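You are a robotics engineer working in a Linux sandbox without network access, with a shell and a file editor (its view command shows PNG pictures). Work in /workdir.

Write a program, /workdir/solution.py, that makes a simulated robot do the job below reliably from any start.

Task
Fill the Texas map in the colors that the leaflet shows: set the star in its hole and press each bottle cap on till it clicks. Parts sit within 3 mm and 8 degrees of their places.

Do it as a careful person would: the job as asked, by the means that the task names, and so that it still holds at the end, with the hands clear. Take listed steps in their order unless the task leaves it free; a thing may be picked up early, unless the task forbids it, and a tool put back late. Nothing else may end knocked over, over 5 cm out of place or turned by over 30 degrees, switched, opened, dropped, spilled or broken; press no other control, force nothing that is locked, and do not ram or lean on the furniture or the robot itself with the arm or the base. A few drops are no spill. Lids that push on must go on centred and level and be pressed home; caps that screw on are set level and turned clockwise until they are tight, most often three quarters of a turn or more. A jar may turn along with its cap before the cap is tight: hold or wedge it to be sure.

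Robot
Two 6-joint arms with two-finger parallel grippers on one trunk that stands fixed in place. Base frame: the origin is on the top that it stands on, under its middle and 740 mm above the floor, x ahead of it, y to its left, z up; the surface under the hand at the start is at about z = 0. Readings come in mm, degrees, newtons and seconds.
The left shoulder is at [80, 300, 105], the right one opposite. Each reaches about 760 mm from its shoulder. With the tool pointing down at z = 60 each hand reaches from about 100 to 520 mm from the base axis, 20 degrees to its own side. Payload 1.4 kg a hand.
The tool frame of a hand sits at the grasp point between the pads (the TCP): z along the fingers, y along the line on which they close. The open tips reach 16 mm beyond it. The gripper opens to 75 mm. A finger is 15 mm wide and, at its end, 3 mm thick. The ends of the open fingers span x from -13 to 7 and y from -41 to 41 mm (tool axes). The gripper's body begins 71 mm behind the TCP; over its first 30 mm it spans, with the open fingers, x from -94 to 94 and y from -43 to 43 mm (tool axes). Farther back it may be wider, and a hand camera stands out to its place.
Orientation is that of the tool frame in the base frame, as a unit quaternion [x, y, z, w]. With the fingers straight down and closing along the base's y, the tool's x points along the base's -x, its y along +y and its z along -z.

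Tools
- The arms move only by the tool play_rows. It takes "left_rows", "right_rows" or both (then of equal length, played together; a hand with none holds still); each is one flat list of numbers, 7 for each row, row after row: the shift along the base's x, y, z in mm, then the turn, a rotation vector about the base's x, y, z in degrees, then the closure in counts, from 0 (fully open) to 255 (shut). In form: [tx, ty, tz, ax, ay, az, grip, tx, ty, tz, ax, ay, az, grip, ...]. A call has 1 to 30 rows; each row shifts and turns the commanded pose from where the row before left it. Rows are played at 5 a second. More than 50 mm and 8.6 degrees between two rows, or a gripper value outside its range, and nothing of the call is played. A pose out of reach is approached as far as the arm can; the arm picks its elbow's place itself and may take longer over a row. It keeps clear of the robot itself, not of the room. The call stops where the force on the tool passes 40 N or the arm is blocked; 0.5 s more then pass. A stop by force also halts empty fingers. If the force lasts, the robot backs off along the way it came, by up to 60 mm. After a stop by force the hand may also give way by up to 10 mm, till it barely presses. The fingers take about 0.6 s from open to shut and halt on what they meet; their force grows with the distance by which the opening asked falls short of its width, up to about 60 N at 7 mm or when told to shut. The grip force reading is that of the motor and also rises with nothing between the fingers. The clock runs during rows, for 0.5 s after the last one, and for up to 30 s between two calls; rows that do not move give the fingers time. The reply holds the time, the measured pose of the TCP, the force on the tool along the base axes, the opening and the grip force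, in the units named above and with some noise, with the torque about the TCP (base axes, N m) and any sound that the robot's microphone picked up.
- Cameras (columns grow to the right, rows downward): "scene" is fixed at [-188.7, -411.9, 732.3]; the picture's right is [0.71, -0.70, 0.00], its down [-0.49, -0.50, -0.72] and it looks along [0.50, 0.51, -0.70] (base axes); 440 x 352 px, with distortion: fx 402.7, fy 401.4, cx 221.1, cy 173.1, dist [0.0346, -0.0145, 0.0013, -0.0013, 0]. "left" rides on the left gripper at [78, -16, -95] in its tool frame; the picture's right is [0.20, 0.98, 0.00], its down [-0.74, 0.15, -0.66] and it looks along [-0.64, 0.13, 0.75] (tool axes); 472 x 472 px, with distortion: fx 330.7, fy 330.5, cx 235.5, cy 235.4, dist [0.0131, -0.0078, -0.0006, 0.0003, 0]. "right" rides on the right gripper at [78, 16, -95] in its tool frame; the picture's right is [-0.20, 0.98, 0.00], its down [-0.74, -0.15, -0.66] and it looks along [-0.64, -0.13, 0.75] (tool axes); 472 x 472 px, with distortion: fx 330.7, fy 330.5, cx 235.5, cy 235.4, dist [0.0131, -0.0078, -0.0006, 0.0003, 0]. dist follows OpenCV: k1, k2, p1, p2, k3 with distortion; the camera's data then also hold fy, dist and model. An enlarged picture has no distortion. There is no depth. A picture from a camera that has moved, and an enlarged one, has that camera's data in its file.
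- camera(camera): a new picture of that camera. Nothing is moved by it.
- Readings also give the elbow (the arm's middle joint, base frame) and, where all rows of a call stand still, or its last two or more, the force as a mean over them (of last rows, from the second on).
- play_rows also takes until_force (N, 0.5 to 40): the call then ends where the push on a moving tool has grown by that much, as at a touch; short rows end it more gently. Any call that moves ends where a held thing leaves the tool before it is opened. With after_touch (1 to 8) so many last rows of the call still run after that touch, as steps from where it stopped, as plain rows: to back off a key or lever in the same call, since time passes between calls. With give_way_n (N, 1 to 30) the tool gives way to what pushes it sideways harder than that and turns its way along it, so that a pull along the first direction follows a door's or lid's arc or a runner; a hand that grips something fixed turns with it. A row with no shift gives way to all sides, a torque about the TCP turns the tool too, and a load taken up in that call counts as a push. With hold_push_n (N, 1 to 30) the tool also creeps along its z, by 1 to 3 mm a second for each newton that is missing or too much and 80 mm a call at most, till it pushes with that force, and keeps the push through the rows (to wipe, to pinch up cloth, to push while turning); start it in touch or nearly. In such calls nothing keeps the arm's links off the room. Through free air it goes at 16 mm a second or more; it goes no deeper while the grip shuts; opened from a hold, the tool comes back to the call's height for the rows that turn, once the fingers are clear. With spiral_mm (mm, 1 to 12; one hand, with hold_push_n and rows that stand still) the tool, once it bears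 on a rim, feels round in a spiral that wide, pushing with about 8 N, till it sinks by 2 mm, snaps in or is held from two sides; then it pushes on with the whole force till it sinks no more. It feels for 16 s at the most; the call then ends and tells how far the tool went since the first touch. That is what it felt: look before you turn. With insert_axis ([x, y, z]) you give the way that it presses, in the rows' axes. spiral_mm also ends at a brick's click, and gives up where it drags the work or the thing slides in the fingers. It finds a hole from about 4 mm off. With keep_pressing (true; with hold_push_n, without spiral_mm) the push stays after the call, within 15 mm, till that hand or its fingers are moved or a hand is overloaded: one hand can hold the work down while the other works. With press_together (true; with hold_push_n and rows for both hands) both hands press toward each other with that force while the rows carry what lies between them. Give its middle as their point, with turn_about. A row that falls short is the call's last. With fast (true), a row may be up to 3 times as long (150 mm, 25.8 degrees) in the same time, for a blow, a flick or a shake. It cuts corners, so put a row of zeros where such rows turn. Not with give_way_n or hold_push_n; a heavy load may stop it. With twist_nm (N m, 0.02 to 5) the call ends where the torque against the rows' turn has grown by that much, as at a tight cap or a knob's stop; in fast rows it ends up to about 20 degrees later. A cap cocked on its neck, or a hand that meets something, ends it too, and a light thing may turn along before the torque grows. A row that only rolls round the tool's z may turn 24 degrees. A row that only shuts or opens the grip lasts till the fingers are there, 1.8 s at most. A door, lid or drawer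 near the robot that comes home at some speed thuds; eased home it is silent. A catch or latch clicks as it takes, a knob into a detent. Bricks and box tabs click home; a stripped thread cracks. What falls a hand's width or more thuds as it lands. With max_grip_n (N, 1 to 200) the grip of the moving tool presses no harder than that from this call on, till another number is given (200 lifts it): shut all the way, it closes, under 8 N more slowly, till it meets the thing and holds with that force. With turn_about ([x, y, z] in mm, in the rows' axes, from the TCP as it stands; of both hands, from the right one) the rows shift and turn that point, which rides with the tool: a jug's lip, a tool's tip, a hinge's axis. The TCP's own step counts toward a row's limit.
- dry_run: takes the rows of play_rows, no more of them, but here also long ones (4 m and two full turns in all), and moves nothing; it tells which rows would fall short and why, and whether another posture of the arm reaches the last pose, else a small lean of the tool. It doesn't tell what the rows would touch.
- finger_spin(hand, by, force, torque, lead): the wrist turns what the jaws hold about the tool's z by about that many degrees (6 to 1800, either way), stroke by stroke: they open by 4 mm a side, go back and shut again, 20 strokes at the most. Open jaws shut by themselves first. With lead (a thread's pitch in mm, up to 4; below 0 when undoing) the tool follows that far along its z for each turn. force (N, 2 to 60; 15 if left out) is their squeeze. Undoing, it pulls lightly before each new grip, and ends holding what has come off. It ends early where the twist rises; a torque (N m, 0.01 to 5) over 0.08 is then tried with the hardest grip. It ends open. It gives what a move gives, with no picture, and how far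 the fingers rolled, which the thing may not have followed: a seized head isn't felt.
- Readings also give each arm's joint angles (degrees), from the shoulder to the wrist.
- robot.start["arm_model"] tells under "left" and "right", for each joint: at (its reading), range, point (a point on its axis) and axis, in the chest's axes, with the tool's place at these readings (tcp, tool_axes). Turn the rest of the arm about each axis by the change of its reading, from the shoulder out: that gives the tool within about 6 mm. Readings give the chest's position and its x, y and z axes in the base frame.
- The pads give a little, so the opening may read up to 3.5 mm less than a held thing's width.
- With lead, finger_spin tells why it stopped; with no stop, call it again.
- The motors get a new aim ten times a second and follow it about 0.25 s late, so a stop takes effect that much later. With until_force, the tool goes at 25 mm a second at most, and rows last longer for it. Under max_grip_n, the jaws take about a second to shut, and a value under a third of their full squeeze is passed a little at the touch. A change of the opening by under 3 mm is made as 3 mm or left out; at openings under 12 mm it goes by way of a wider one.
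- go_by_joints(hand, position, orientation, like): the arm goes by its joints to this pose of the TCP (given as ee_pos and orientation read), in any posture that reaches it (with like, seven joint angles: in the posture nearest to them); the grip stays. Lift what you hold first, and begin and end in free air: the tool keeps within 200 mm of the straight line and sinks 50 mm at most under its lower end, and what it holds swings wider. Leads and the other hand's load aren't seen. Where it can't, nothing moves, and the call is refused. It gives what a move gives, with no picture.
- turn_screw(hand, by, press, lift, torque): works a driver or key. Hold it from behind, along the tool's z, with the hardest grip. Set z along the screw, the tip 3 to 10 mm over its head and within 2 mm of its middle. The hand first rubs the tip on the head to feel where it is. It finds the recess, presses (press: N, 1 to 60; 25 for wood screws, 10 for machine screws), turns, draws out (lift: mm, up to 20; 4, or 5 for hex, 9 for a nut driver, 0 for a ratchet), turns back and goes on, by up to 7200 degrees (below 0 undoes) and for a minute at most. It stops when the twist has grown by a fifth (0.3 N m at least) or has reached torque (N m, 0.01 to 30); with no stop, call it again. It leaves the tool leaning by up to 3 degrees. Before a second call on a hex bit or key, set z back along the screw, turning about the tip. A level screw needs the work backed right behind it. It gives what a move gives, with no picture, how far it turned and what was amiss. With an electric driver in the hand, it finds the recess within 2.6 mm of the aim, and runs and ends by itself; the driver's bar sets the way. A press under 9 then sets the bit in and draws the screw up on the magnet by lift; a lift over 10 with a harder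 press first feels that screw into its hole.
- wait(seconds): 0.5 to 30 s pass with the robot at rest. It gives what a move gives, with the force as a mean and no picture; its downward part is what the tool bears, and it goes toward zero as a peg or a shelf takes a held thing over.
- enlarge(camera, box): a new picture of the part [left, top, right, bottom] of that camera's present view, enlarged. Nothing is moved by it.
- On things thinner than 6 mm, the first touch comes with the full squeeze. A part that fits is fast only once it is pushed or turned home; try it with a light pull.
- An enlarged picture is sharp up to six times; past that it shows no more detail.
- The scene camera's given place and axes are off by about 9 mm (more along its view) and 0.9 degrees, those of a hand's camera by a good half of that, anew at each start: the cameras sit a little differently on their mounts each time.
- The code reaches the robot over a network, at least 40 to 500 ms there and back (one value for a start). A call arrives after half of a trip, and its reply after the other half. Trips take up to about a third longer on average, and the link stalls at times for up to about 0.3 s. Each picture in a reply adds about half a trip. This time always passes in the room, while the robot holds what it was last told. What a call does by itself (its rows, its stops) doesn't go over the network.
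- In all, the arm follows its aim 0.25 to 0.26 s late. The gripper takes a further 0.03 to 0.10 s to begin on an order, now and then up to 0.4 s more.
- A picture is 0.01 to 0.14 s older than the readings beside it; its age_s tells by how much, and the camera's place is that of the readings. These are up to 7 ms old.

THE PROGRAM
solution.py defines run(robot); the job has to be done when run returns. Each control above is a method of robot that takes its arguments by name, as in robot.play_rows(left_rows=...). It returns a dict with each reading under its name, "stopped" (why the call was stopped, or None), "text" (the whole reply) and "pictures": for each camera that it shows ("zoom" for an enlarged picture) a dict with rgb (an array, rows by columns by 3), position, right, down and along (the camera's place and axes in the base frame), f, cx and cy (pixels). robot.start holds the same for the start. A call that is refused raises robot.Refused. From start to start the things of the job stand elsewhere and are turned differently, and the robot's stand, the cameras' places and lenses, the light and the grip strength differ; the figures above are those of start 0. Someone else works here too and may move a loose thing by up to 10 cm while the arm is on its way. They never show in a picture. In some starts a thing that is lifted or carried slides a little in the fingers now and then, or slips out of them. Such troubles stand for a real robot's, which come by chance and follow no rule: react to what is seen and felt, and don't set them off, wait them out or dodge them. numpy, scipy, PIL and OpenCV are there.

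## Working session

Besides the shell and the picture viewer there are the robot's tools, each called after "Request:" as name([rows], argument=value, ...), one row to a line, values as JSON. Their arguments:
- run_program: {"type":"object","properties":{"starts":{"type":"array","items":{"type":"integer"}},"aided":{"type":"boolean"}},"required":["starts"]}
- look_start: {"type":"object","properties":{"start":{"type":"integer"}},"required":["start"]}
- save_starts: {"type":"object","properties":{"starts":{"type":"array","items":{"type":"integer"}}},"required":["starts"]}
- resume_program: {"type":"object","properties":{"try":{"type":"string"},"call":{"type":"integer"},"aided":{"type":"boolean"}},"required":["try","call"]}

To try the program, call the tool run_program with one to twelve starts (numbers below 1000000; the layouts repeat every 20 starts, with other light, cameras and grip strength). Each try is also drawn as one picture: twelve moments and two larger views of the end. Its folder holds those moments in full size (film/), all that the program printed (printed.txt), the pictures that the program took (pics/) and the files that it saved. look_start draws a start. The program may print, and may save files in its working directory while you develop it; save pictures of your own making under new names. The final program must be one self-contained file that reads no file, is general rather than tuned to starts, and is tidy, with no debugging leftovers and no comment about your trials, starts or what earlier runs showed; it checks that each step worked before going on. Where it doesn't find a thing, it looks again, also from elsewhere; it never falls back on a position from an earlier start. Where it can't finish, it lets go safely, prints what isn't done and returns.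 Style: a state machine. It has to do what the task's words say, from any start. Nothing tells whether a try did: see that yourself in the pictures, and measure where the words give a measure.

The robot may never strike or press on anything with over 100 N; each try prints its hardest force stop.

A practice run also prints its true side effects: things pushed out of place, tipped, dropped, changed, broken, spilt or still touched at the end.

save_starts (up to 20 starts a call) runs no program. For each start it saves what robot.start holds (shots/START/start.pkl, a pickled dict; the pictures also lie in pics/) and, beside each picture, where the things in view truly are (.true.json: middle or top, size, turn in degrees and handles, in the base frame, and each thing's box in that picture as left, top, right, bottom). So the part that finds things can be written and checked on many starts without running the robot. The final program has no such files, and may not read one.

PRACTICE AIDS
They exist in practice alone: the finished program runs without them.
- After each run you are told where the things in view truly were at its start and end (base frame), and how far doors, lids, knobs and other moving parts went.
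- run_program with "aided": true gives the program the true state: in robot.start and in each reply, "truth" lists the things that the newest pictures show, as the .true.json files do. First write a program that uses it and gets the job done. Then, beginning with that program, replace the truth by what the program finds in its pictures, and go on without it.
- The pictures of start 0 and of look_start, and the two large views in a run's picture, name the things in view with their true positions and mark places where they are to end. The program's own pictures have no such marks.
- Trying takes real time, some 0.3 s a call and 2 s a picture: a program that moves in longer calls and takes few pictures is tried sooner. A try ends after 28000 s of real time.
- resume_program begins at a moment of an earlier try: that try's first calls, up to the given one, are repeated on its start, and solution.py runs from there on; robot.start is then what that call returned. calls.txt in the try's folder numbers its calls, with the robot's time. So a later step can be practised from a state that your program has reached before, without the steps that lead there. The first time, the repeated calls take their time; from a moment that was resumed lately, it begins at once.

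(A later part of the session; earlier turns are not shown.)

Request:
run_program(starts=[3,2], aided=true)

```text
start 3: the program ran to its end; ended at 47 s after 48 calls; force stops 1, the hardest at 44 N; side effects: none; picture: runs/007_start3/film.png
truly, at the start (base frame, mm): texas map board middle [250.0, -20.0, 17.0], turned -90.0 degrees; lone star middle [313.0, -234.0, 18.0], turned 21.0 degrees; red crown cap middle [170.0, 285.0, 20.0], turned -90.0 degrees; blue crown cap middle [170.0, 233.0, 20.0], turned -90.0 degrees; white crown cap middle [170.0, 181.0, 20.0], turned -90.0 degrees; blue crown cap middle [222.0, 285.0, 20.0], turned -90.0 degrees; white crown cap middle [222.0, 233.0, 20.0], turned -90.0 degrees; blue crown cap middle [222.0, 181.0, 20.0], turned -90.0 degrees; red crown cap middle [274.0, 233.0, 20.0], turned -90.0 degrees; white crown cap middle [170.0, -251.0, 20.0], turned -90.0 degrees; blue crown cap middle [170.0, -303.0, 20.0], turned -90.0 degrees; red crown cap middle [170.0, -355.0, 20.0], turned -90.0 degrees; blue crown cap middle [222.0, -303.0, 20.0], turned -90.0 degrees; white crown cap middle [222.0, -355.0, 20.0], turned -90.0 degrees; green crown cap middle [274.0, 285.0, 20.0], turned -90.0 degrees; green crown cap middle [222.0, -251.0, 20.0], turned -90.0 degrees
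truly, at the end (base frame, mm): texas map board middle [250.0, -20.0, 17.0], turned -90.0 degrees; lone star middle [313.0, -234.0, 18.0], turned 21.0 degrees; red crown cap middle [170.0, 285.0, 20.0], turned -90.0 degrees; blue crown cap middle [170.0, 233.0, 20.0], turned -90.0 degrees; white crown cap middle [170.0, 181.0, 20.0], turned -90.0 degrees; blue crown cap middle [222.0, 285.0, 20.0], turned -90.0 degrees; white crown cap middle [222.0, 233.0, 20.0], turned -90.0 degrees; blue crown cap middle [222.0, 181.0, 20.0], turned -90.0 degrees; red crown cap middle [274.0, 233.0, 20.0], turned -90.0 degrees; white crown cap middle [170.0, -251.0, 20.0], turned -90.0 degrees; blue crown cap middle [170.0, -303.0, 20.0], turned -90.0 degrees; red crown cap middle [170.0, -355.0, 20.0], turned -90.0 degrees; blue crown cap middle [222.0, -303.0, 20.0], turned -90.0 degrees; white crown cap middle [222.0, -355.0, 20.0], turned -90.0 degrees; green crown cap middle [274.0, 285.0, 20.0], turned -90.0 degrees; right peg board middle [222.0, -303.0, 10.0], turned -90.0 degrees
True
True
map right 0.95 268 [-24.25 -11.14  -2.97   0.11   4.49  -3.89] [0.05 0.04 0.07 0.05 0.05 0.03]
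map right 0.94 308 [ 0.25 -0.93  0.13 -0.34  0.11  0.11] [0.05 0.02 0.05 0.03 0.04 0.02]
[ 0.98 -0.01 -0.71 -1.92  3.2  -2.4   0.05  0.25  0.3   0.01 -0.02 -0.16] [260.9  -25.53 -91.23]
blue [array([ 177.36, -307.46]), array([ 227.85, -307.87])]
cap 1.0 92 [ 174.3  -306.29   26.26] [ 0.03  0.08 -0.  ] inhand [ 6.54 -0.63 42.42] [0.23 0.09 0.44 0.48 0.48 0.01]
white [array([ 178.56, -255.53]), array([ 225.84, -356.69])]
cap 0.99 93 [ 174.23 -257.97   25.9 ] [ 0.04  0.1  -0.  ] inhand [14.41 42.14 53.61] [0.27 0.1  0.45 0.47 0.46 0.01]
red [array([ 178.56, -356.03])]
cap 0.82 81 [ 176.79 -355.25   21.89] [-0.49  0.13 -0.  ] inhand [ 8.8   0.67 18.87] [0.3  0.39 0.41 0.4  0.38 0.01]
blue [array([ 180.71, -308.02]), array([ 229.82, -308.69])]
cap 1.0 70 [ 181.14 -308.69   11.92] [-0.    0.01 -0.  ] inhand [51.99  1.73 74.26] [0.15 0.1  0.65 0.49 0.5  0.01]
map left 0.97 332 [ -9.91 -13.88   4.22  -3.04  -2.65  -0.37] [0.03 0.05 0.06 0.04 0.03 0.02]
map left 0.95 251 [-1.63 -0.21  0.34 -0.14  0.07  0.05] [0.05 0.04 0.06 0.05 0.03 0.03]
[-1.87  0.96 -0.33  3.01 -0.45  0.48 -1.31 -0.33 -0.62  0.08  0.28 -0.01] [249.24 -20.01 -89.32]
blue [array([160.95, 234.06]), array([212.99, 184.04]), array([212.51, 286.76])]
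cap 1.0 89 [158.17 235.63  26.71] [ 0.13  0.03 -0.  ] inhand [11.12 -5.29 37.96] [0.19 0.1  0.4  0.48 0.48 0.01]
white [array([164.59, 180.17]), array([215.74, 234.99])]
cap 1.0 98 [159.47 182.49  25.19] [0.13 0.02 0.  ] inhand [11.12 -2.25 15.53] [0.26 0.1  0.32 0.43 0.41 0.01]
red [array([165.63, 283.66])]
cap 1.0 56 [158.44 283.82  28.34] [ 0.09 -0.06  0.  ] inhand [61.72 42.32 47.16] [0.38 0.1  0.67 0.49 0.49 0.01]
blue [array([168.32, 234.53]), array([213.75, 185.08]), array([212.68, 288.25])]
cap 1.0 57 [163.18 235.02  13.47] [ 0.01 -0.   -0.  ] inhand [ 51.17 -18.8   74.14] [0.26 0.14 1.24 0.5  0.5  0.01]
[]

start 2: the program ran to its end; ended at 69 s after 48 calls; force stops 0; side effects: none; picture: runs/007_start2/film.png
truly, at the start (base frame, mm): texas map board middle [362.0, 3.0, 17.0], turned -92.0 degrees; lone star middle [376.0, -253.0, 22.0], turned -90.0 degrees; red crown cap middle [270.0, 335.0, 20.0], turned -90.0 degrees; blue crown cap middle [270.0, 283.0, 20.0], turned -90.0 degrees; white crown cap middle [270.0, 231.0, 20.0], turned -90.0 degrees; blue crown cap middle [322.0, 335.0, 20.0], turned -90.0 degrees; white crown cap middle [322.0, 283.0, 20.0], turned -90.0 degrees; blue crown cap middle [322.0, 231.0, 20.0], turned -90.0 degrees; red crown cap middle [374.0, 283.0, 20.0], turned -90.0 degrees; white crown cap middle [270.0, -201.0, 20.0], turned -90.0 degrees; blue crown cap middle [270.0, -253.0, 20.0], turned -90.0 degrees; red crown cap middle [270.0, -305.0, 20.0], turned -90.0 degrees; blue crown cap middle [322.0, -253.0, 20.0], turned -90.0 degrees; white crown cap middle [322.0, -305.0, 20.0], turned -90.0 degrees; green crown cap middle [374.0, 335.0, 20.0], turned -90.0 degrees; left peg board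 middle [322.0, 283.0, 10.0], turned -90.0 degrees
truly, at the end (base frame, mm): texas map board middle [362.0, 3.0, 17.0], turned -92.0 degrees; lone star middle [376.0, -253.0, 22.0], turned -90.0 degrees; red crown cap middle [270.0, 335.0, 20.0], turned -90.0 degrees; blue crown cap middle [270.0, 283.0, 20.0], turned -90.0 degrees; white crown cap middle [270.0, 231.0, 20.0], turned -90.0 degrees; blue crown cap middle [322.0, 335.0, 20.0], turned -90.0 degrees; white crown cap middle [322.0, 283.0, 20.0], turned -90.0 degrees; blue crown cap middle [322.0, 231.0, 20.0], turned -90.0 degrees; red crown cap middle [374.0, 283.0, 20.0], turned -90.0 degrees; white crown cap middle [270.0, -201.0, 20.0], turned -90.0 degrees; blue crown cap middle [270.0, -253.0, 20.0], turned -90.0 degrees; red crown cap middle [270.0, -305.0, 20.0], turned -90.0 degrees; blue crown cap middle [322.0, -253.0, 20.0], turned -90.0 degrees; white crown cap middle [322.0, -305.0, 20.0], turned -90.0 degrees; green crown cap middle [374.0, 335.0, 20.0], turned -90.0 degrees; left peg board middle [322.0, 283.0, 10.0], turned -90.0 degrees
True
True
map right 0.96 345 [-3.04 21.74  0.68  2.48  0.38 -1.25] [0.04 0.03 0.05 0.03 0.04 0.02]
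map right 0.94 253 [-0.79  0.03  0.25  0.13  0.18 -0.03] [0.06 0.03 0.06 0.04 0.05 0.02]
[-0.03 -0.22  0.29  1.34  1.98 -0.61  0.03  0.19 -0.22  0.03 -0.   -0.05] [358.53  -4.36 -93.53]
blue [array([ 261.02, -259.24]), array([ 311.28, -260.56])]
cap 1.0 92 [ 258.02 -259.32   25.13] [ 0.04  0.07 -0.  ] inhand [ 8.81  3.36 23.84] [0.24 0.06 0.41 0.47 0.47 0.01]
white []
cap 1.0 98 [ 259.02 -210.1    23.32] [ 0.02 -0.    0.  ] inhand [11.06  4.72 15.71] [0.25 0.2  0.37 0.42 0.42 0.01]
red [array([ 260.04, -308.8 ])]
cap 1.0 100 [ 258.2  -307.69   21.92] [-0.11  0.07 -0.  ] inhand [15.15  0.72 18.23] [0.33 0.19 0.34 0.37 0.36 0.01]
blue [array([ 264.8, -258.2]), array([ 313.11, -258.5 ])]
cap 1.0 75 [ 264.32 -257.48   11.08] [-0.    0.01  0.  ] inhand [51.05 10.94 74.52] [0.18 0.06 0.76 0.5  0.5  0.01]
map left 0.96 324 [  2.83 -13.     4.37  -3.77  -2.48  -0.73] [0.03 0.03 0.05 0.04 0.04 0.02]
map left 0.98 230 [-1.57  0.16 -0.34 -0.03  0.19 -0.04] [0.05 0.04 0.06 0.06 0.04 0.03]
[-0.4   0.72 -0.24  3.52  1.06  1.25 -0.86 -0.74 -0.77  0.01  0.3  -0.04] [350.64   2.79 -92.44]
blue [array([255.4 , 284.98]), array([306.76, 240.32])]
cap 1.0 94 [252.16 284.95  25.56] [ 0.05  0.05 -0.  ] inhand [ 6.9   1.99 22.01] [0.21 0.06 0.36 0.47 0.47 0.01]
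white [array([257.95, 233.42]), array([313.64, 280.39])]
cap 1.0 99 [252.65 232.5   25.17] [0.15 0.07 0.  ] inhand [ 7.55  1.   15.68] [0.28 0.06 0.32 0.43 0.41 0.01]
red [array([255.52, 338.65]), array([356.55, 286.62])]
cap 1.0 100 [250.87 338.77  24.27] [0.26 0.03 0.  ] inhand [13.62  3.13 16.4 ] [0.33 0.05 0.3  0.38 0.36 0.01]
blue [array([264.07, 288.22]), array([307.54, 235.13]), array([308.26, 338.22])]
cap 1.0 52 [258.03 287.61  13.05] [-0.01 -0.   -0.  ] inhand [54.63  1.73 73.21] [0.32 0.15 1.53 0.5  0.5  0.01]
[]
```

```bash
cd /workdir && ls && cat src/a_base.py src/b_vision.py
```

```text
dev.py
exp1.py
exp2.py
expc.py
explib.py
kin.py
lib.py
mont.py
pics
runs
shots
showlog.py
solution.py
src
start0
t1.py
t2.pkl
t2.py
t3.py
t4.py
t5.pkl
t5.py
t6.py
t7.py
t8.py
t9.py
v
vis0.py
"""Fills the Texas bottle cap map: the star first, then the blue, white and red caps.

Lengths are in mm and angles in degrees. A pose is a 4 x 4 matrix. The pose of a
hand is that of its pinch: the point midway between the very ends of the fingers.
"""
import itertools

import cv2
import numpy as np
from scipy.spatial.transform import Rotation

# ---------------------------------------------------------------- the parts

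# The map's own frame: x east, y north, z up from the table.
PEGS = np.array([
    [-35.7, 115.9], [-35.7, 68.0], [-39.4, 22.0], [-50.4, -22.2], [-98.3, -6.5],
    [14.0, 53.2], [61.8, 48.6], [109.6, 48.6], [120.6, -0.2],
    [78.3, -36.0], [34.2, -70.0], [47.0, -116.0]])
LEAFLET = ["blue"] * 5 + ["white"] * 4 + ["red"] * 3
OUTLINE = np.array([
    [-110.2, -23.5], [-103.7, -45.9], [-67.0, -64.2], [-56.9, -42.3], [-30.2, -40.3],
    [-8.9, -60.7], [15.7, -95.4], [26.9, -126.0], [51.3, -138.2], [74.3, -141.6],
    [66.2, -123.2], [68.1, -100.1], [83.1, -75.3], [115.0, -58.8], [119.5, -45.1],
    [145.3, -34.0], [149.2, 5.2], [134.4, 31.4], [131.7, 69.5], [101.2, 76.1],
    [69.6, 72.3], [38.1, 77.8], [-1.9, 85.6], [-4.4, 141.4], [-68.5, 141.6],
    [-66.9, 18.1], [-149.8, 17.5]])
MAP_TOP = 26.0
PEG_RADIUS, PEG_RIM, PEG_TOP = 12.7, 33.85, 35.0
HOLE = np.array([23.0, -8.3])
HOLE_RADII, HOLE_FLOOR = (23.85, 11.95), 18.0
STAR_RADII, STAR_HEIGHT = (22.0, 11.0), 20.0
CAP_HEIGHT = 6.0
CAP_SKIRT, CAP_CROWN = (14.5, 0.0), (13.1, 5.3)     # radius and height of the two rims
CAP_HOME = 29.5                                     # foot of a cap that is pressed home
CAP_STORED = 17.0                                   # foot of a cap on a peg board
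BOARD_TOP = 12.0

# Weights of red, green and blue that make a thing stand out from the wood.
TINT = {"blue": (-0.7, -0.3, 1.0), "white": (-0.6, 0.0, 1.0), "red": (0.6, -1.0, 0.0),
        "gold": (0.3, 0.3, -1.4), "face": (-0.5, 1.0, 0.0), "light": (0.3, 0.6, 0.1),
        "finger": (-0.6, -0.4, 0.0)}

# One finger in the pinch's frame, y measured outward from its pad.
FINGER_EDGE = np.array([
    [5.3, 24.2, -65.5], [5.2, 7.9, -26.8], [5.5, 2.8, 0.0], [5.5, 0.0, 0.0],
    [-5.5, 0.0, 0.0], [-14.5, 0.0, -10.0], [-31.1, 0.7, -30.0]])
FINGER_ROOT = np.array([[5.3, 0, -75], [5.3, 28, -75], [-58, 0, -66], [-58, 20, -66]])
PINCH_IN_TOOL = np.array([1.5, 0.0, 16.0])


# ---------------------------------------------------------------- geometry

def rot(vector):
    return cv2.Rodrigues(np.radians(np.asarray(vector, float)))[0]


def rotvec(matrix):
    return Rotation.from_matrix(matrix[:3, :3]).as_rotvec(degrees=True)


def pose(place=(0, 0, 0), turn=(0, 0, 0)):
    """A pose from a place and a rotation vector or matrix."""
    result = np.eye(4)
    result[:3, :3] = turn if np.ndim(turn) == 2 else rot(turn)
    result[:3, 3] = place
    return result


def inv(frame):
    return pose(-frame[:3, :3].T @ frame[:3, 3], frame[:3, :3].T)


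def apply(frame, points):
    return np.asarray(points, float) @ frame[:3, :3].T + frame[:3, 3]


def nudged(frame, step):
    """The pose shifted along, and turned about, the base's axes."""
    turn = rot(step[3:]) if len(step) > 3 else np.eye(3)
    return pose(frame[:3, 3] + step[:3], turn @ frame[:3, :3])


def gap(target, frame):
    """The step that nudges a frame onto the target."""
    return np.r_[target[:3, 3] - frame[:3, 3], rotvec(target[:3, :3] @ frame[:3, :3].T)]


def norm(vector):
    return np.linalg.norm(vector, axis=-1)


def unit(vector):
    return vector / (norm(vector)[..., None] + 1e-9)


def yaw_of(frame):
    return np.degrees(np.arctan2(frame[1, 0] - frame[0, 1], frame[0, 0] + frame[1, 1]))


def tilt_of(frame):
    return np.degrees(np.arccos(np.clip(frame[2, 2], -1, 1)))


def wrap(angle, period=360.0):
    return (angle + period / 2) % period - period / 2


def at_height(points, z):
    return np.c_[points, np.full(len(points), z)]


def ring(count):
    angles = np.linspace(0, 2 * np.pi, count, endpoint=False)
    return np.c_[np.cos(angles), np.sin(angles), np.zeros(count)]


def star_corners(radii):
    return np.roll(ring(20), -5, axis=0)[::2, :2] * np.tile(radii, 5)[:, None]


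# ---------------------------------------------------------------- pictures

class View:
    """A picture, its camera's pose, and the part of it that the own hand hides."""

    def __init__(self, picture, camera=None):
        self.image = cv2.GaussianBlur(np.asarray(picture["rgb"], np.float32), (0, 0), 0.7)
        self.size = np.array(self.image.shape[1::-1])
        self.focal = np.array([picture["f"], picture.get("fy", picture["f"])])
        self.centre = np.array([picture["cx"], picture["cy"]])
        self.dist = picture.get("dist", np.zeros(5))
        self.camera = stated_camera(picture) if camera is None else camera
        self.hidden = np.zeros(self.image.shape[:2], np.uint8)

    def project(self, points, frame=np.eye(4)):
        seen = apply(inv(self.camera) @ frame, points)
        flat = np.clip(seen[..., :2] / np.maximum(seen[..., 2:], 1.0), -1.5, 1.5)
        x, y = flat[..., 0], flat[..., 1]
        r = x * x + y * y
        k1, k2, p1, p2, k3 = self.dist
        bent = np.stack([x * k + 2 * p1 * x * y + p2 * (r + 2 * x * x),
                         y * k + p1 * (r + 2 * y * y) + 2 * p2 * x * y], -1)
        return bent * self.focal + self.centre

    def scale(self, point):
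        """Pixels to the millimetre at a point."""
        return self.focal[0] / max(apply(inv(self.camera), point)[2], 30.0)

    def sample(self, pixels, image=None, order=cv2.INTER_CUBIC):
        return cv2.remap(self.image if image is None else image,
                         pixels.astype(np.float32), None, order,
                         borderMode=cv2.BORDER_REPLICATE)

    def shows(self, pixels):
        inside = ((pixels > 2) & (pixels < self.size - 3)).all(-1)
        cells = np.clip(np.rint(pixels), 0, self.size - 1).astype(int)
        return inside & (self.hidden[cells[..., 1], cells[..., 0]] == 0)

    def hide(self, points, frame, margin=1.0):
        """Marks the convex hull of the points as hidden."""
        hull = cv2.convexHull(np.rint(self.project(points, frame)).astype(np.int32))
        cv2.fillConvexPoly(self.hidden, hull, 1)
        width = 2 * int(1.5 + margin * self.scale(apply(frame, points[0]))) + 1
        cv2.polylines(self.hidden, [hull], True, 1, width)

    def edges(self, pixels, normals, tints, reach):
        """How far along each normal its tint falls off, and whether it does so clearly."""
        steps = np.arange(-np.ceil(reach) - 1, np.ceil(reach) + 1.1, 0.5)
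        colours = self.sample(pixels[:, None] + steps[:, None] * normals[:, None])
        value = (colours * tints[:, None]).sum(-1)
        fall = value[:, :-2] - value[:, 2:]
        before, middle, after = fall[:, :-2], fall[:, 1:-1], fall[:, 2:]
        steps = steps[2:-2]
        strength = middle / (np.abs(colours[:, 2:-2]).mean(-1) + 15)
        strength *= (middle >= before) & (middle > after)
        best = (strength * np.exp(-0.5 * (steps / reach) ** 2)).argmax(1)
        pick = np.arange(len(best)), best
        bend = np.minimum(before[pick] - 2 * middle[pick] + after[pick], -1e-6)
        offset = steps[best] + 0.25 * (before[pick] - after[pick]) / bend
        return offset, strength[pick] > 0.03


def stated_camera(picture):
    axes = np.column_stack([picture["right"], picture["down"], picture["along"]])
    return pose(picture["position"], Rotation.from_matrix(axes).as_matrix())


# ---------------------------------------------------------------- outlines
# An outline is a table with a row for each sample of an edge that an eye sees:
# its point, its tangent (the thing lies to its left), its tint and its roughness in mm.

def edge_rows(points, tangents, tint, rough=0.0, sign=1):
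    extra = np.r_[sign * np.array(TINT[tint]), rough]
    return np.c_[points, tangents, np.tile(extra, (len(points), 1))]


def along(starts, ends, count):
    """Points and tangents spread along straight edges, clear of their corners."""
    share = (0.1 + 0.8 * (np.arange(count) + 0.5) / count)[:, None]
    points = starts[:, None] + share * (ends - starts)[:, None]
    return points.reshape(-1, 3), np.repeat(unit(ends - starts), count, axis=0)


def polygon(corners, z, count, eye):
    """Samples of a level polygon, and how squarely the wall under each faces the eye."""
    corners = at_height(corners, z)
    points, tangents = along(corners, np.roll(corners, -1, axis=0), count)
    facing = (unit(eye - points) * np.cross(tangents, [0, 0, 1])).sum(1)
    return points, tangents, facing


def peg_outline(eye, centre):
    out = ring(28)
    middle = np.r_[centre, PEG_RIM]
    slope = out @ (eye - middle) / max(eye[2] - PEG_RIM, 1.0)
    chamfer = (slope < -1)[:, None] * (PEG_TOP - PEG_RIM) * ([0, 0, 1] - out)
    return edge_rows(middle + PEG_RADIUS * out + chamfer, np.cross([0, 0, 1], out), "light")


def cap_outline(eye, colour, foot=np.zeros(3), count=105):
    out = ring(count)
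    slope = out @ (eye - foot) / max(eye[2] - foot[2], 1.0)
    beyond = CAP_SKIRT[0] - CAP_CROWN[0] + slope * (CAP_CROWN[1] - CAP_SKIRT[1])
    parts = []
    for (radius, z), seen, rough in ((CAP_SKIRT, beyond > 0.4, 0.35),
                                     (CAP_CROWN, beyond < -0.4, 0.05)):
        parts.append(edge_rows(foot + radius * out[seen] + [0, 0, z],
                               np.cross([0, 0, 1], out[seen]), colour, rough))
    return np.vstack(parts)


def map_outline(eye, capped, hole_open):
    parts = []
    for index, centre in enumerate(PEGS):
        if index in capped:
            rows = cap_outline(eye, LEAFLET[index], np.r_[centre, CAP_HOME], 32)
            rows[:, 9] += 0.3
            parts.append(rows)
        else:
            parts.append(peg_outline(eye, centre))
    points, tangents, facing = polygon(OUTLINE, MAP_TOP, 5, eye)
    for seen, sign in ((facing < 0, -1), (facing > 0.15, 1)):
        parts.append(edge_rows(points[seen], tangents[seen], "light", 0.1, sign))
    if hole_open:
        points, tangents, facing = polygon(star_corners(HOLE_RADII) + HOLE, MAP_TOP, 4, eye)
        for seen, sign in ((facing > 0.05, 1), (facing < -0.2, -1)):
            parts.append(edge_rows(points[seen], tangents[seen], "light", 0.1, sign))
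    return np.vstack(parts)


def star_blocks(points, eye):
    """Whether the star lies between the eye and each point, or behind the point."""
    corners = star_corners(STAR_RADII).astype(np.float32)
    blocked = np.zeros(len(points), bool)
    for z in np.linspace(0, STAR_HEIGHT, 15):
        share = (z - eye[2]) / np.minimum(points[:, 2] - eye[2], -1e-3)
        cut = eye[:2] + share[:, None] * (points - eye)[:, :2]
        angle = np.radians(np.abs(wrap(np.degrees(np.arctan2(cut[:, 0], cut[:, 1])), 72)))
        folded = norm(cut)[:, None] * np.c_[-np.sin(angle), np.cos(angle)] - corners[0]
        side = corners[1] - corners[0]
        blocked |= side[0] * folded[:, 1] - side[1] * folded[:, 0] > 0
    return blocked


def star_outline(eye):
    corners = star_corners(STAR_RADII)
    top, top_tangents, _ = polygon(corners, STAR_HEIGHT, 7, eye)
    foot, foot_tangents, _ = polygon(corners, 0.0, 5, eye)
    tips = corners[::2]
    posts, post_tangents = along(at_height(tips, 0.0), at_height(tips, STAR_HEIGHT), 5)
    post_tangents *= np.sign((np.cross(post_tangents, eye - posts)[:, :2] * posts[:, :2])
                             .sum(1))[:, None]
    points = np.vstack([top, foot, posts])
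    tangents = np.vstack([top_tangents, foot_tangents, post_tangents])
    free = ~star_blocks(points + 0.7 * unit(np.cross(tangents, eye - points)), eye)
    inner = ~free & (points[:, 2] > STAR_HEIGHT - 0.01)
    return np.vstack([edge_rows(points[free], tangents[free], "gold", 0.05),
                      edge_rows(points[inner], tangents[inner], "face", 0.2)])


def finger_outline(width):
    parts = []
    for side in (-1, 1):
        corners = (FINGER_EDGE + [0, width / 2, 0]) * [1, side, 1]
        for start, end, count in zip(corners, corners[1:], (10, 12, 2, 8, 8, 8)):
            points, tangents = along(start[None], end[None], count)
            parts.append(edge_rows(points, side * tangents, "finger", 0.1))
    return np.vstack(parts)


# ---------------------------------------------------------------- fitting

class Fit:
    """Moves a thing's pose till its outline lies on the edges in the pictures.

    leeway is how far the guess may be off, along and about the base's axes;
    reaches are the widths, in mm, of the successive searches for the edges.
    """

    def __init__(self, views, outline, guess, leeway, reaches):
        self.pose = guess
        prior = np.diag(1 / np.square(np.asarray(leeway, float)))
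        self.spread = np.linalg.inv(prior)
        self.share, self.count = 0.0, 0
        for reach in reaches:
            table = outline(apply(inv(self.pose), views[0].camera[:3, 3]))
            found = [self._match(view, table, reach) for view in views]
            slopes, misses, noise, clear, span = (np.concatenate(part) for part in zip(*found))
            if len(misses) < 12:
                self.share, self.count = 0.0, 0
                return
            step, drift = np.zeros(6), gap(self.pose, guess)
            for _ in range(5):
                left = misses - slopes @ step
                weight = clear / (noise ** 2 + (span / 5) ** 2 + (left / 1.5) ** 2)
                self.spread = np.linalg.inv(slopes.T * weight @ slopes + prior)
                step = self.spread @ (slopes.T * weight @ misses - prior @ drift)
            self.pose = nudged(self.pose, step)
            good = clear & (np.abs(misses - slopes @ step) < 2.2 * noise)
            self.share, self.count = good.mean(), int(good.sum())

    def _match(self, view, table, reach):
        points = apply(self.pose, table[:, :3])
        pixels = view.project(points)
        keep = view.shows(pixels)
        if not keep.any():
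            return (np.zeros((0, 6)),) + (np.zeros(0),) * 2 + (np.zeros(0, bool), np.zeros(0))
        table, points, pixels = table[keep], points[keep], pixels[keep]
        moves = np.stack([view.project(points + 0.1 * axis) - pixels for axis in np.eye(3)], -1) * 10
        heading = unit(np.einsum("nij,nj->ni", moves, table[:, 3:6] @ self.pose[:3, :3].T))
        normals = np.c_[-heading[:, 1], heading[:, 0]]
        pull = np.einsum("ni,nij->nj", normals, moves)
        slopes = np.c_[pull, np.radians(np.cross(points - self.pose[:3, 3], pull))]
        span = max(2.0, reach * np.median(norm(pull)))
        misses, clear = view.edges(pixels, normals, table[:, 6:9], span)
        clear &= view.shows(pixels + misses[:, None] * normals)
        noise = np.hypot(0.4, (table[:, 9] + 0.04) * norm(pull))
        return slopes, misses, noise, clear, np.full(len(misses), span - 2.0)


class Plan:
    """A picture laid out on a level plane, with scores for round things on it."""

    CELL = 2.0

    def __init__(self, view, z, middle, radius):
        steps = np.arange(-radius, radius + 1, self.CELL)
        self.xy = np.stack(np.meshgrid(middle[0] + steps, middle[1] + steps, indexing="ij"), -1)
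        pixels = view.project(np.dstack([self.xy, np.full(self.xy.shape[:2], z)]))
        sight = view.camera[:3, 3]
        self.valid = view.shows(pixels) & (norm(self.xy - sight[:2]) < 2.6 * (sight[2] - z))
        colours = np.maximum(view.sample(pixels, order=cv2.INTER_LINEAR), 0)
        self.red, self.green, self.blue = np.moveaxis(np.log(colours + 8), -1, 0)

    @staticmethod
    def shifted(layer, offset, fill):
        """The layer as read at the given offset in mm."""
        i, j = np.rint(np.asarray(offset) / Plan.CELL)
        return cv2.warpAffine(layer, np.float32([[1, 0, -j], [0, 1, -i]]), layer.shape[::-1],
                              flags=cv2.INTER_NEAREST, borderValue=fill)

    def _stands_out(self, layer, inner, outer):
        """By how much a disc exceeds nearly all of the ring around it."""
        layer = np.where(self.valid, cv2.blur(layer, (3, 3)), np.nan).astype(np.float32)
        within = np.sort([self.shifted(layer, inner * way[:2], np.nan) for way in ring(6)], 0)
        around = -np.sort([-self.shifted(layer, outer * way[:2], np.nan) for way in ring(10)], 0)
        enough = np.isfinite(within[4]) & np.isfinite(around[5])
        return np.where(enough, within[1] - around[1], 0.0), np.nan_to_num(within[2])

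    def score(self, kind):
        """From 0 to 1 for each cell: how much it looks like the middle of that kind of thing."""
        if kind == "peg":
            contrast, full = self._stands_out(self.green, 7, 18)[0], 0.5
        elif kind == "gold":
            contrast, level = self._stands_out((self.red + self.green) / 2 - self.blue, 6, 31)
            contrast, full = contrast * (level > 0.8), 0.5
        elif kind == "red":
            contrast, level = self._stands_out(self.red - self.green, 8, 22)
            contrast, full = contrast * (level > 0.75), 0.6
        else:
            contrast, level = self._stands_out(self.blue - self.red, 8, 22)
            if kind == "blue":
                contrast, full = contrast * (level > 0.4), 0.8
            else:
                bright = self._stands_out(self.blue, 8, 22)[0] > 0.1
                plain = np.abs(self._stands_out(self.green - self.red, 8, 22)[1]) < 0.2
                contrast, full = contrast * (np.abs(level) < 0.4) * bright * plain, 0.25
        return np.clip(contrast / full, 0, 1).astype(np.float32)

    def spots(self, kind):
        """The places of the things of one kind."""
        count, _, sizes, middles = cv2.connectedComponentsWithStats(
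            (self.score(kind) > 0.5).astype(np.uint8))
        return [self.xy[0, 0] + self.CELL * middles[k, ::-1]
                for k in range(1, count) if sizes[k, cv2.CC_STAT_AREA] >= 5]

    def find_map(self, capped, yaws):
        """The poses at which the pattern of pegs and caps fits best, the best first."""
        kinds = [LEAFLET[index] if index in capped else "peg" for index in range(len(PEGS))]
        scores = {kind: cv2.GaussianBlur(self.score(kind), (0, 0), 1.5) for kind in set(kinds)}
        found = []
        for yaw in yaws:
            offsets = PEGS @ rot([0, 0, yaw])[:2, :2].T
            votes = sum(self.shifted(scores[kind], offset, 0)
                        for kind, offset in zip(kinds, offsets))
            cell = np.unravel_index(votes.argmax(), votes.shape)
            found.append((votes[cell], yaw, self.xy[cell]))
        found.sort(key=lambda entry: -entry[0])
        poses = []
        for votes, yaw, place in found:
            if votes > 1.5 and all(abs(wrap(yaw - yaw_of(other))) > 10 for other in poses):
                poses.append(pose(np.r_[place, 0], [0, 0, yaw]))
        return poses[:3]
```

```bash
cd /workdir && cat src/c_arm.py dev.py expc.py exp2.py lib.py showlog.py
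```

```text
# ---------------------------------------------------------------- the arms

JOINTS = [0, 1, 3, 4, 5, 6]
DOWN = np.diag([-1.0, 1.0, -1.0])


class Chain:
    """An arm's kinematics, from its joint angles to its tool."""

    def __init__(self, model, chest):
        self.rest = np.array(model["at"])[JOINTS]
        self.limits = np.array(model["range"])[JOINTS]
        self.points = np.array(model["point"])[JOINTS] + chest
        self.axes = unit(np.array(model["axis"])[JOINTS])
        axes = Rotation.from_matrix(np.array(model["tool_axes"]).T).as_matrix()
        self.home = pose(np.array(model["tcp"]) + chest, axes)

    def _walk(self, angles):
        frame, axes, points = np.eye(4), [], []
        for axis, point, turn in zip(self.axes, self.points, angles - self.rest):
            axes.append(frame[:3, :3] @ axis)
            points.append(apply(frame, point))
            turned = rot(axis * turn)
            frame = frame @ pose(point - turned @ point, turned)
        return frame @ self.home, np.array(axes), np.array(points)

    def tool(self, angles):
        return self._walk(angles)[0]

    def solve(self, target):
        """The joint angles nearest to a tool pose, and how far they fall short of it."""
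        angles = self.rest.copy()
        way = target[:2, 3] - self.points[0, :2]
        angles[0] = np.degrees(np.arctan2(way[1], way[0])) * self.axes[0, 2]
        scale = np.array([1, 1, 1, 3, 3, 3])
        for _ in range(40):
            frame, axes, points = self._walk(angles)
            miss = gap(target, frame) * scale
            if norm(miss) < 0.02:
                break
            slopes = np.c_[np.radians(np.cross(axes, frame[:3, 3] - points)), axes] * scale
            step = np.linalg.solve(slopes @ slopes.T + 0.02 * np.eye(6), slopes @ miss)
            angles = np.clip(angles + step / max(1, np.abs(step).max() / 25), *self.limits.T)
        return angles, norm(miss)


class Arm:
    """One arm, moved in terms of its pinch's true pose.

    The readings come from the motors and are off by a few degrees; errors holds the
    joints' offsets and the pinch's shift and turn, as learnt from the pictures.
    """

    def __init__(self, robot, side):
        self.robot, self.side = robot, side
        self.sign = 1 if side == "left" else -1
        start = robot.start
        self.chain = Chain(start["arm_model"][side], np.array(start["chest position"]))
        self.base = self.chain.points[0, :2]
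        self.errors = np.zeros(12)
        self.closure = 0.0
        self._read(start)
        self.mount = inv(self.pinch) @ stated_camera(start["pictures"][side])

    def _read(self, reply):
        self.reply = reply
        turn = Rotation.from_quat(reply[self.side + "_orientation"]).as_matrix()
        self.reading = pose(reply[self.side + "_ee_pos"], turn)
        self.angles = np.array(reply[self.side + "_joint angles"])[JOINTS]
        self.width = reply[self.side + "_width"]
        self.force = np.array(reply[self.side + "_contact_force"])

    def pinch_with(self, errors):
        shift = self.chain.tool(self.angles + errors[:6]) @ inv(self.chain.tool(self.angles))
        return shift @ self.reading @ pose(PINCH_IN_TOOL + errors[6:9], errors[9:])

    @property
    def pinch(self):
        return self.pinch_with(self.errors)

    def _plan(self, pinch):
        """The reading at which the pinch has this pose, and the room its joints have left."""
        tool = pinch @ inv(pose(PINCH_IN_TOOL + self.errors[6:9], self.errors[9:]))
        guess, _ = self.chain.solve(tool)
        for _ in range(3):
            true = self.chain.tool(guess + self.errors[:6])
            reading = self.chain.tool(guess) @ inv(true) @ tool
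            guess, miss = self.chain.solve(reading)
        room = np.minimum(guess - self.chain.limits[:, 0], self.chain.limits[:, 1] - guess)
        room[2] = (room[2] - 12) / 2
        return reading, -miss if miss > 0.5 else room.min()

    def aim(self, place, lean=0.0, roll=0.0):
        """The pinch at a place, the fingers leaning away from the shoulder."""
        way = np.asarray(place[:2]) - self.base
        heading = np.degrees(np.arctan2(way[1], way[0])) + roll
        return pose(place, rot([0, 0, heading]) @ rot([0, -lean, 0]) @ DOWN)

    def room(self, pinch):
        return self._plan(pinch)[1]

    def play(self, steps, **options):
        rows = [float(value) for step in steps for value in (*step, self.closure)]
        self._read(self.robot.play_rows(**{self.side + "_rows": rows}, **options))
        return self.reply

    def go(self, *pinches, stride=35.0, rests=1, **options):
        """Moves the pinch along straight lines through the given poses."""
        steps, last = [], self.reading
        for pinch in pinches:
            reading = self._plan(pinch)[0]
            step = gap(reading, last)
            count = int(np.ceil(max(norm(step[:3]) / stride, norm(step[3:]) / 8.0, 1e-3)))
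            steps += [step / count] * count
            last = reading
        steps += [np.zeros(6)] * rests
        for first in range(0, len(steps), 30):
            if self.play(steps[first:first + 30], **options)["stopped"]:
                return False
        return True

    def settle(self, pinch, within=0.4, tries=4):
        """Moves to a pose and makes up for what the soft joints leave undone."""
        for _ in range(tries):
            step = gap(pinch, self.pinch)
            if norm(step[:3]) < within and norm(step[3:]) < max(0.6, within):
                break
            if not self.go(pinch):
                return False
        return True

    def open_to(self, width):
        self.closure = float(np.clip((76.0 - width) / 0.3, 0, 255)) if width < 75 else 0.0
        return self.play([np.zeros(6)] * 2)

    def shut(self, force):
        self.closure = 255.0
        return self.play([np.zeros(6)] * 3, max_grip_n=force)

    def look(self, around=None, radius=None):
        """A picture of the hand's camera: all of it, or enlarged round a point."""
        if around is None:
            self.picture = self.robot.camera(camera=self.side)["pictures"][self.side]
        else:
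            wide = View(self.robot.start["pictures"][self.side], self.pinch @ self.mount)
            self.picture = enlarged(self.robot, self.side, wide, around, radius)
        return self.view_of(self.picture)

    def view_of(self, picture):
        pinch = self.pinch
        view = View(picture, pinch @ self.mount)
        for side in (-1, 1):
            corners = (np.vstack([FINGER_EDGE, FINGER_ROOT]) + [0, self.width / 2, 0]) * [1, side, 1]
            view.hide(corners[1:7], pinch)
            view.hide(corners[[1, 0, 6, 7, 8, 9, 10]], pinch)
        view.hide(np.array(list(itertools.product((-40, 8), (-90, 90), (-70, -90)))), pinch)
        return view

    def find_fingers(self, picture):
        """Places the camera relative to the open fingers. Tells whether they were seen."""
        view, table = View(picture, self.mount), finger_outline(self.width)
        across = np.cross(table[:, 3:6], self.mount[:3, 3] - table[:, :3])
        rims = np.stack([table[:, :3] + reach * unit(across) for reach in (-1.2, 1.2)])
        shifts = np.array(list(itertools.product(np.arange(-18, 18.1, 1.5), repeat=3)))
        shade = np.log(np.maximum(view.image[..., 0], 0) + 10)
        inner, outer = (view.sample(view.project(rim + shifts[:, None]), shade, cv2.INTER_LINEAR)
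                        for rim in rims)
        guess = pose(shifts[np.clip(outer - inner, -0.1, 0.4).sum(1).argmax()])
        fit = Fit([view], lambda eye: table, guess, [5, 5, 5, 0.3, 0.3, 0.3], (2, 1.5, 1, 0.7))
        if fit.share > 0.7:
            self.mount = inv(fit.pose) @ self.mount
        return fit.share > 0.7


def enlarged(robot, camera, view, point, radius):
    half = np.clip(radius * view.scale(point), view.size[0] / 12, view.size[1] / 2 - 1)
    middle = np.clip(view.project(point), half, view.size - half - 1)
    box = [int(value) for value in (*(middle - half), *(middle + half))]
    return robot.enlarge(camera=camera, box=box)["pictures"]["zoom"]


class Survey:
    """A Kalman filter over the errors of both arms and the place of the map."""

    def __init__(self, arms):
        self.arms = arms
        self.state = np.zeros(27)
        self.spread = np.diag(np.square(([2.0] * 6 + [2.0] * 3 + [0.5] * 3) * 2 + [1.0] * 3))

    @property
    def map(self):
        return pose(np.r_[self.state[24:26], 0], [0, 0, self.state[26]])

    def put_map(self, frame):
        self.state[24:] = *frame[:2, 3], yaw_of(frame)
        self.spread[24:, :] = self.spread[:, 24:] = 0
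        self.spread[24:, 24:] = np.diag(np.square([15.0, 15.0, 2.0]))

    def learn(self, arm, seen):
        """Takes in the map's pose as this arm's camera sees it now."""
        part = slice(0, 12) if arm is self.arms[0] else slice(12, 24)
        on_map = inv(seen) @ arm.pinch

        def miss(state):
            frame = pose(np.r_[state[24:26], 0], [0, 0, state[26]])
            return gap(frame @ on_map, arm.pinch_with(state[part]))

        noise = np.diag(np.square([0.9] * 3 + [0.25] * 3))
        state = self.state
        for _ in range(2):
            left = miss(state)
            slopes = np.array([(left - miss(state + 0.01 * axis)) / 0.01 for axis in np.eye(27)]).T
            gain = self.spread @ slopes.T @ np.linalg.inv(slopes @ self.spread @ slopes.T + noise)
            state = self.state + gain @ (left + slopes @ (state - self.state))
        self.state, self.spread = state, self.spread - gain @ slopes @ self.spread
        for index, each in enumerate(self.arms):
            each.errors = state[12 * index:12 * index + 12]



# ======== development hooks
import pickle, time
np.set_printoptions(precision=2,suppress=True,linewidth=220)
LOG=[]
def rec(arm,view,tag,**k):
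    LOG.append(dict(tag=tag,side=arm.side,pic=arm.picture,camera=view.camera,hidden=view.hidden>0,pinch=arm.pinch,width=arm.width,**k))
def dump():
    for l in LOG:
        if l['hidden'].dtype==bool: l['hidden']=np.packbits(l['hidden'])
    pickle.dump(LOG,open('log.pkl','wb'))
def extra(r): return [l for l in r['text'].split('\n') if not l.startswith(('left_','right_','chest','clock')) and 'joints allow' not in l]
def show(arm,tag=''):
    r=arm.reply;print(tag,arm.side[0],'t',r['clock'],'p',arm.pinch[:3,3],'F',arm.force,r.get(arm.side+'_mean force',''),'w',arm.width,r[arm.side+'_grasp_force'],r['stopped'] or '',extra(r) or '')
def see_map(arm,sv,capped=(),hole=True,coarse=False,learn=True):
    v=arm.look();ol=lambda e:map_outline(e,set(capped),hole)
    gs=[sv.map]
    if coarse: gs=Plan(v,PEG_RIM,sv.map[:2,3],220).find_map(set(capped),yaw_of(sv.map)+np.arange(-9,10,3))
    f=max((Fit([v],ol,g,[15,15,15,4,4,4],(6,5,4,3,2,1,.7) if coarse else (3,2,1,.7)) for g in gs),key=lambda f:f.count)
    print('map',arm.side,round(f.share,2),f.count,gap(f.pose,sv.map),np.sqrt(np.diag(f.spread)))
    rec(arm,v,'map',fit=f.pose,capped=capped)
    on=inv(arm.pinch)@f.pose
    if learn and f.share>.6: sv.learn(arm,f.pose)
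    return arm.pinch@on
def see_cap(arm,col,g,lee=(4,4,4,.5,.5,.01),tag='cap'):
    v=arm.look(g[:3,3]+[0,0,3],24)
    f=Fit([v],lambda e:cap_outline(e,col),g,lee,(4,3,2,1.2,.8))
    print(tag,round(f.share,2),f.count,f.pose[:3,3],rotvec(f.pose),'inhand',(inv(arm.pinch)@f.pose)[:3,3],np.sqrt(np.diag(f.spread)))
    rec(arm,v,tag,fit=f.pose,col=col)
    return f.pose
def setup(robot):
    arms=[Arm(robot,s) for s in('left','right')];sv=Survey(arms)
    for a in arms: print(a.find_fingers(robot.start['pictures'][a.side]))
    v=View(robot.start['pictures']['scene']);pl=Plan(v,PEG_RIM,(320,0),330)
    f=max((Fit([v],lambda e:map_outline(e,set(),True),g,[10,10,8,1,1,4],(5,3,2,1)) for g in pl.find_map(set(),range(0,360,3))),key=lambda f:f.count)
    sv.put_map(f.pose)
    return arms,sv
def calib(a,sv):
    m=sv.map[:3,3];u=unit(np.r_[m[:2]-a.base,0])
    a.go(a.aim(m-20*u+[0,0,100],10));see_map(a,sv,coarse=True)
    a.go(a.aim(m-70*u+[0,0,70],0,30*a.sign));see_map(a,sv)
    print(a.errors,sv.state[24:])
def tr(robot,a,name):
    r=robot.camera(camera='scene');return [t for t in r['truth'] if name in t['name']]
def run(robot):
  try:
    arms,sv=setup(robot);L,R=arms
    T=robot.camera(camera='scene')['truth']+robot.start['truth']
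    for a in (R,L):
        calib(a,sv)
        cs=np.array([t['centre'] for t in T if 'cap' in t['name'] and 'crown' in t['name'] and (t['centre'][1]>0)==(a is L)])
        names=[t['name'].split()[0] for t in T if 'crown' in t['name'] and (t['centre'][1]>0)==(a is L)]
        d=gap(sv.map,pose([*[t for t in T if 'texas' in t['name']][0]['centre'][:2],0]))[:3]
        for col,h,lean,roll,fw in(('blue',30,0,0,0),('white',25,10,20,0),('red',25,20,-20,0),('blue',70,0,0,50)):
            c=np.r_[cs[names.index(col)][:2],17]+d
            a.go(a.aim(np.r_[a.pinch[:2,3],80],5),a.aim(c+[fw,0,80],lean,roll),a.aim(c+[fw,0,h],lean,roll))
            v=a.look();rec(a,v,'board',truth=T,shift=d)
            sp=Plan(v,21,c,120).spots(col);print(col,sp)
            if sp: c=np.r_[min(sp,key=lambda p:norm(p-c[:2])),CAP_STORED]
            see_cap(a,col,pose(c))
        if a is R:
            st=[t for t in T if 'star' in t['name']][0];c=np.array(st['centre'])+d
            for h,lean,roll,fw in((60,0,0,10),(30,5,0,0),(45,0,40,0),(45,10,-40,0)):
                a.go(a.aim(np.r_[a.pinch[:2,3],80],5),a.aim(c+[fw,0,h],lean,roll))
                v=a.look();rec(a,v,'starwide',truth=st,shift=d)
                v=a.look(c,40);rec(a,v,'starzoom',truth=st,shift=d)
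        a.go(a.aim(np.r_[a.pinch[:2,3],90],5),a.aim([260,a.sign*430,100],5))
    r=robot.camera(camera='scene');print([t for t in r['truth'] if 'leaflet' in t['name']])
  finally: dump()
import glob
for _f in sorted(glob.glob('/workdir/src/[a-y]_*.py')): exec(compile(open(_f).read(),_f,'exec'))
import pickle,json,time
np.set_printoptions(precision=2,suppress=True,linewidth=220)
def truth(s):
    th={}
    for c in ['scene','left','right']:
        for t in json.load(open(f'shots/{s}/pics/000_{c}.true.json'))['things']: th[(t['name'],tuple(t['centre']))]=t
    return list(th.values())
def draw(view,outline,P,col=(0,255,0),im=None,k=1):
    if im is None:
        im=np.clip((np.clip(view.image,0,255)/255)**.75*270,0,255).astype('u1'); im[view.hidden>0]=im[view.hidden>0]*.6+[0,0,60]
        if k!=1: im=cv2.resize(im,None,fx=k,fy=k,interpolation=cv2.INTER_CUBIC)
    t=outline(apply(inv(P),view.camera[:3,3]))
    for u in view.project(t[:,:3],P): cv2.circle(im,tuple(np.rint(((u+.5)*k-.5)*4).astype(int)),4,col,-1,cv2.LINE_AA,2)
    return im
def sheet(ims,out='v/a.png',cols=4,size=472):
    ims=[cv2.resize(i,(size,size*i.shape[0]//i.shape[1]),interpolation=cv2.INTER_AREA) for i in ims]
    h=max(i.shape[0] for i in ims);ims=[np.pad(i,((0,h-i.shape[0]),(0,0),(0,0))) for i in ims]
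    ims+=[ims[0]*0]*(-len(ims)%cols)
    cv2.imwrite(out,np.vstack([np.hstack(ims[i:i+cols]) for i in range(0,len(ims),cols)])[...,::-1])
from lib import *
import sys
def load(run):
    L=pickle.load(open(glob.glob(f'runs/{run}*/log.pkl')[0],'rb'))
    for l in L:
        v=View(l['pic'],l['camera'])
        if l['hidden'] is not None: v.hidden=np.unpackbits(l['hidden'])[:v.hidden.size].reshape(v.hidden.shape)
        l['v']=v
    return L
def ol(l):
    if l['tag'].startswith('map'): return lambda e:map_outline(e,set(l.get('capped',())),l.get('hole',True))
    if l.get('col') in('blue','white','red'): return lambda e:cap_outline(e,l['col'])
    if 'fit' in l: return star_outline
def img(l,i):
    o=ol(l)
    im=draw(l['v'],o,l['fit']) if o and l.get('fit') is not None else l['v'].image.clip(0,255).astype('u1')
    cv2.putText(im,f"{i} {l['tag']}",(4,16),0,.55,(255,255,0),1);return im
if __name__=='__main__':
    L=load(sys.argv[1]);idx=eval('np.r_['+sys.argv[2]+']')
    sheet([img(L[i],i) for i in idx if i<len(L)],cols=int(sys.argv[3]) if len(sys.argv)>3 else 4,size=int(sys.argv[4]) if len(sys.argv)>4 else 400)
```

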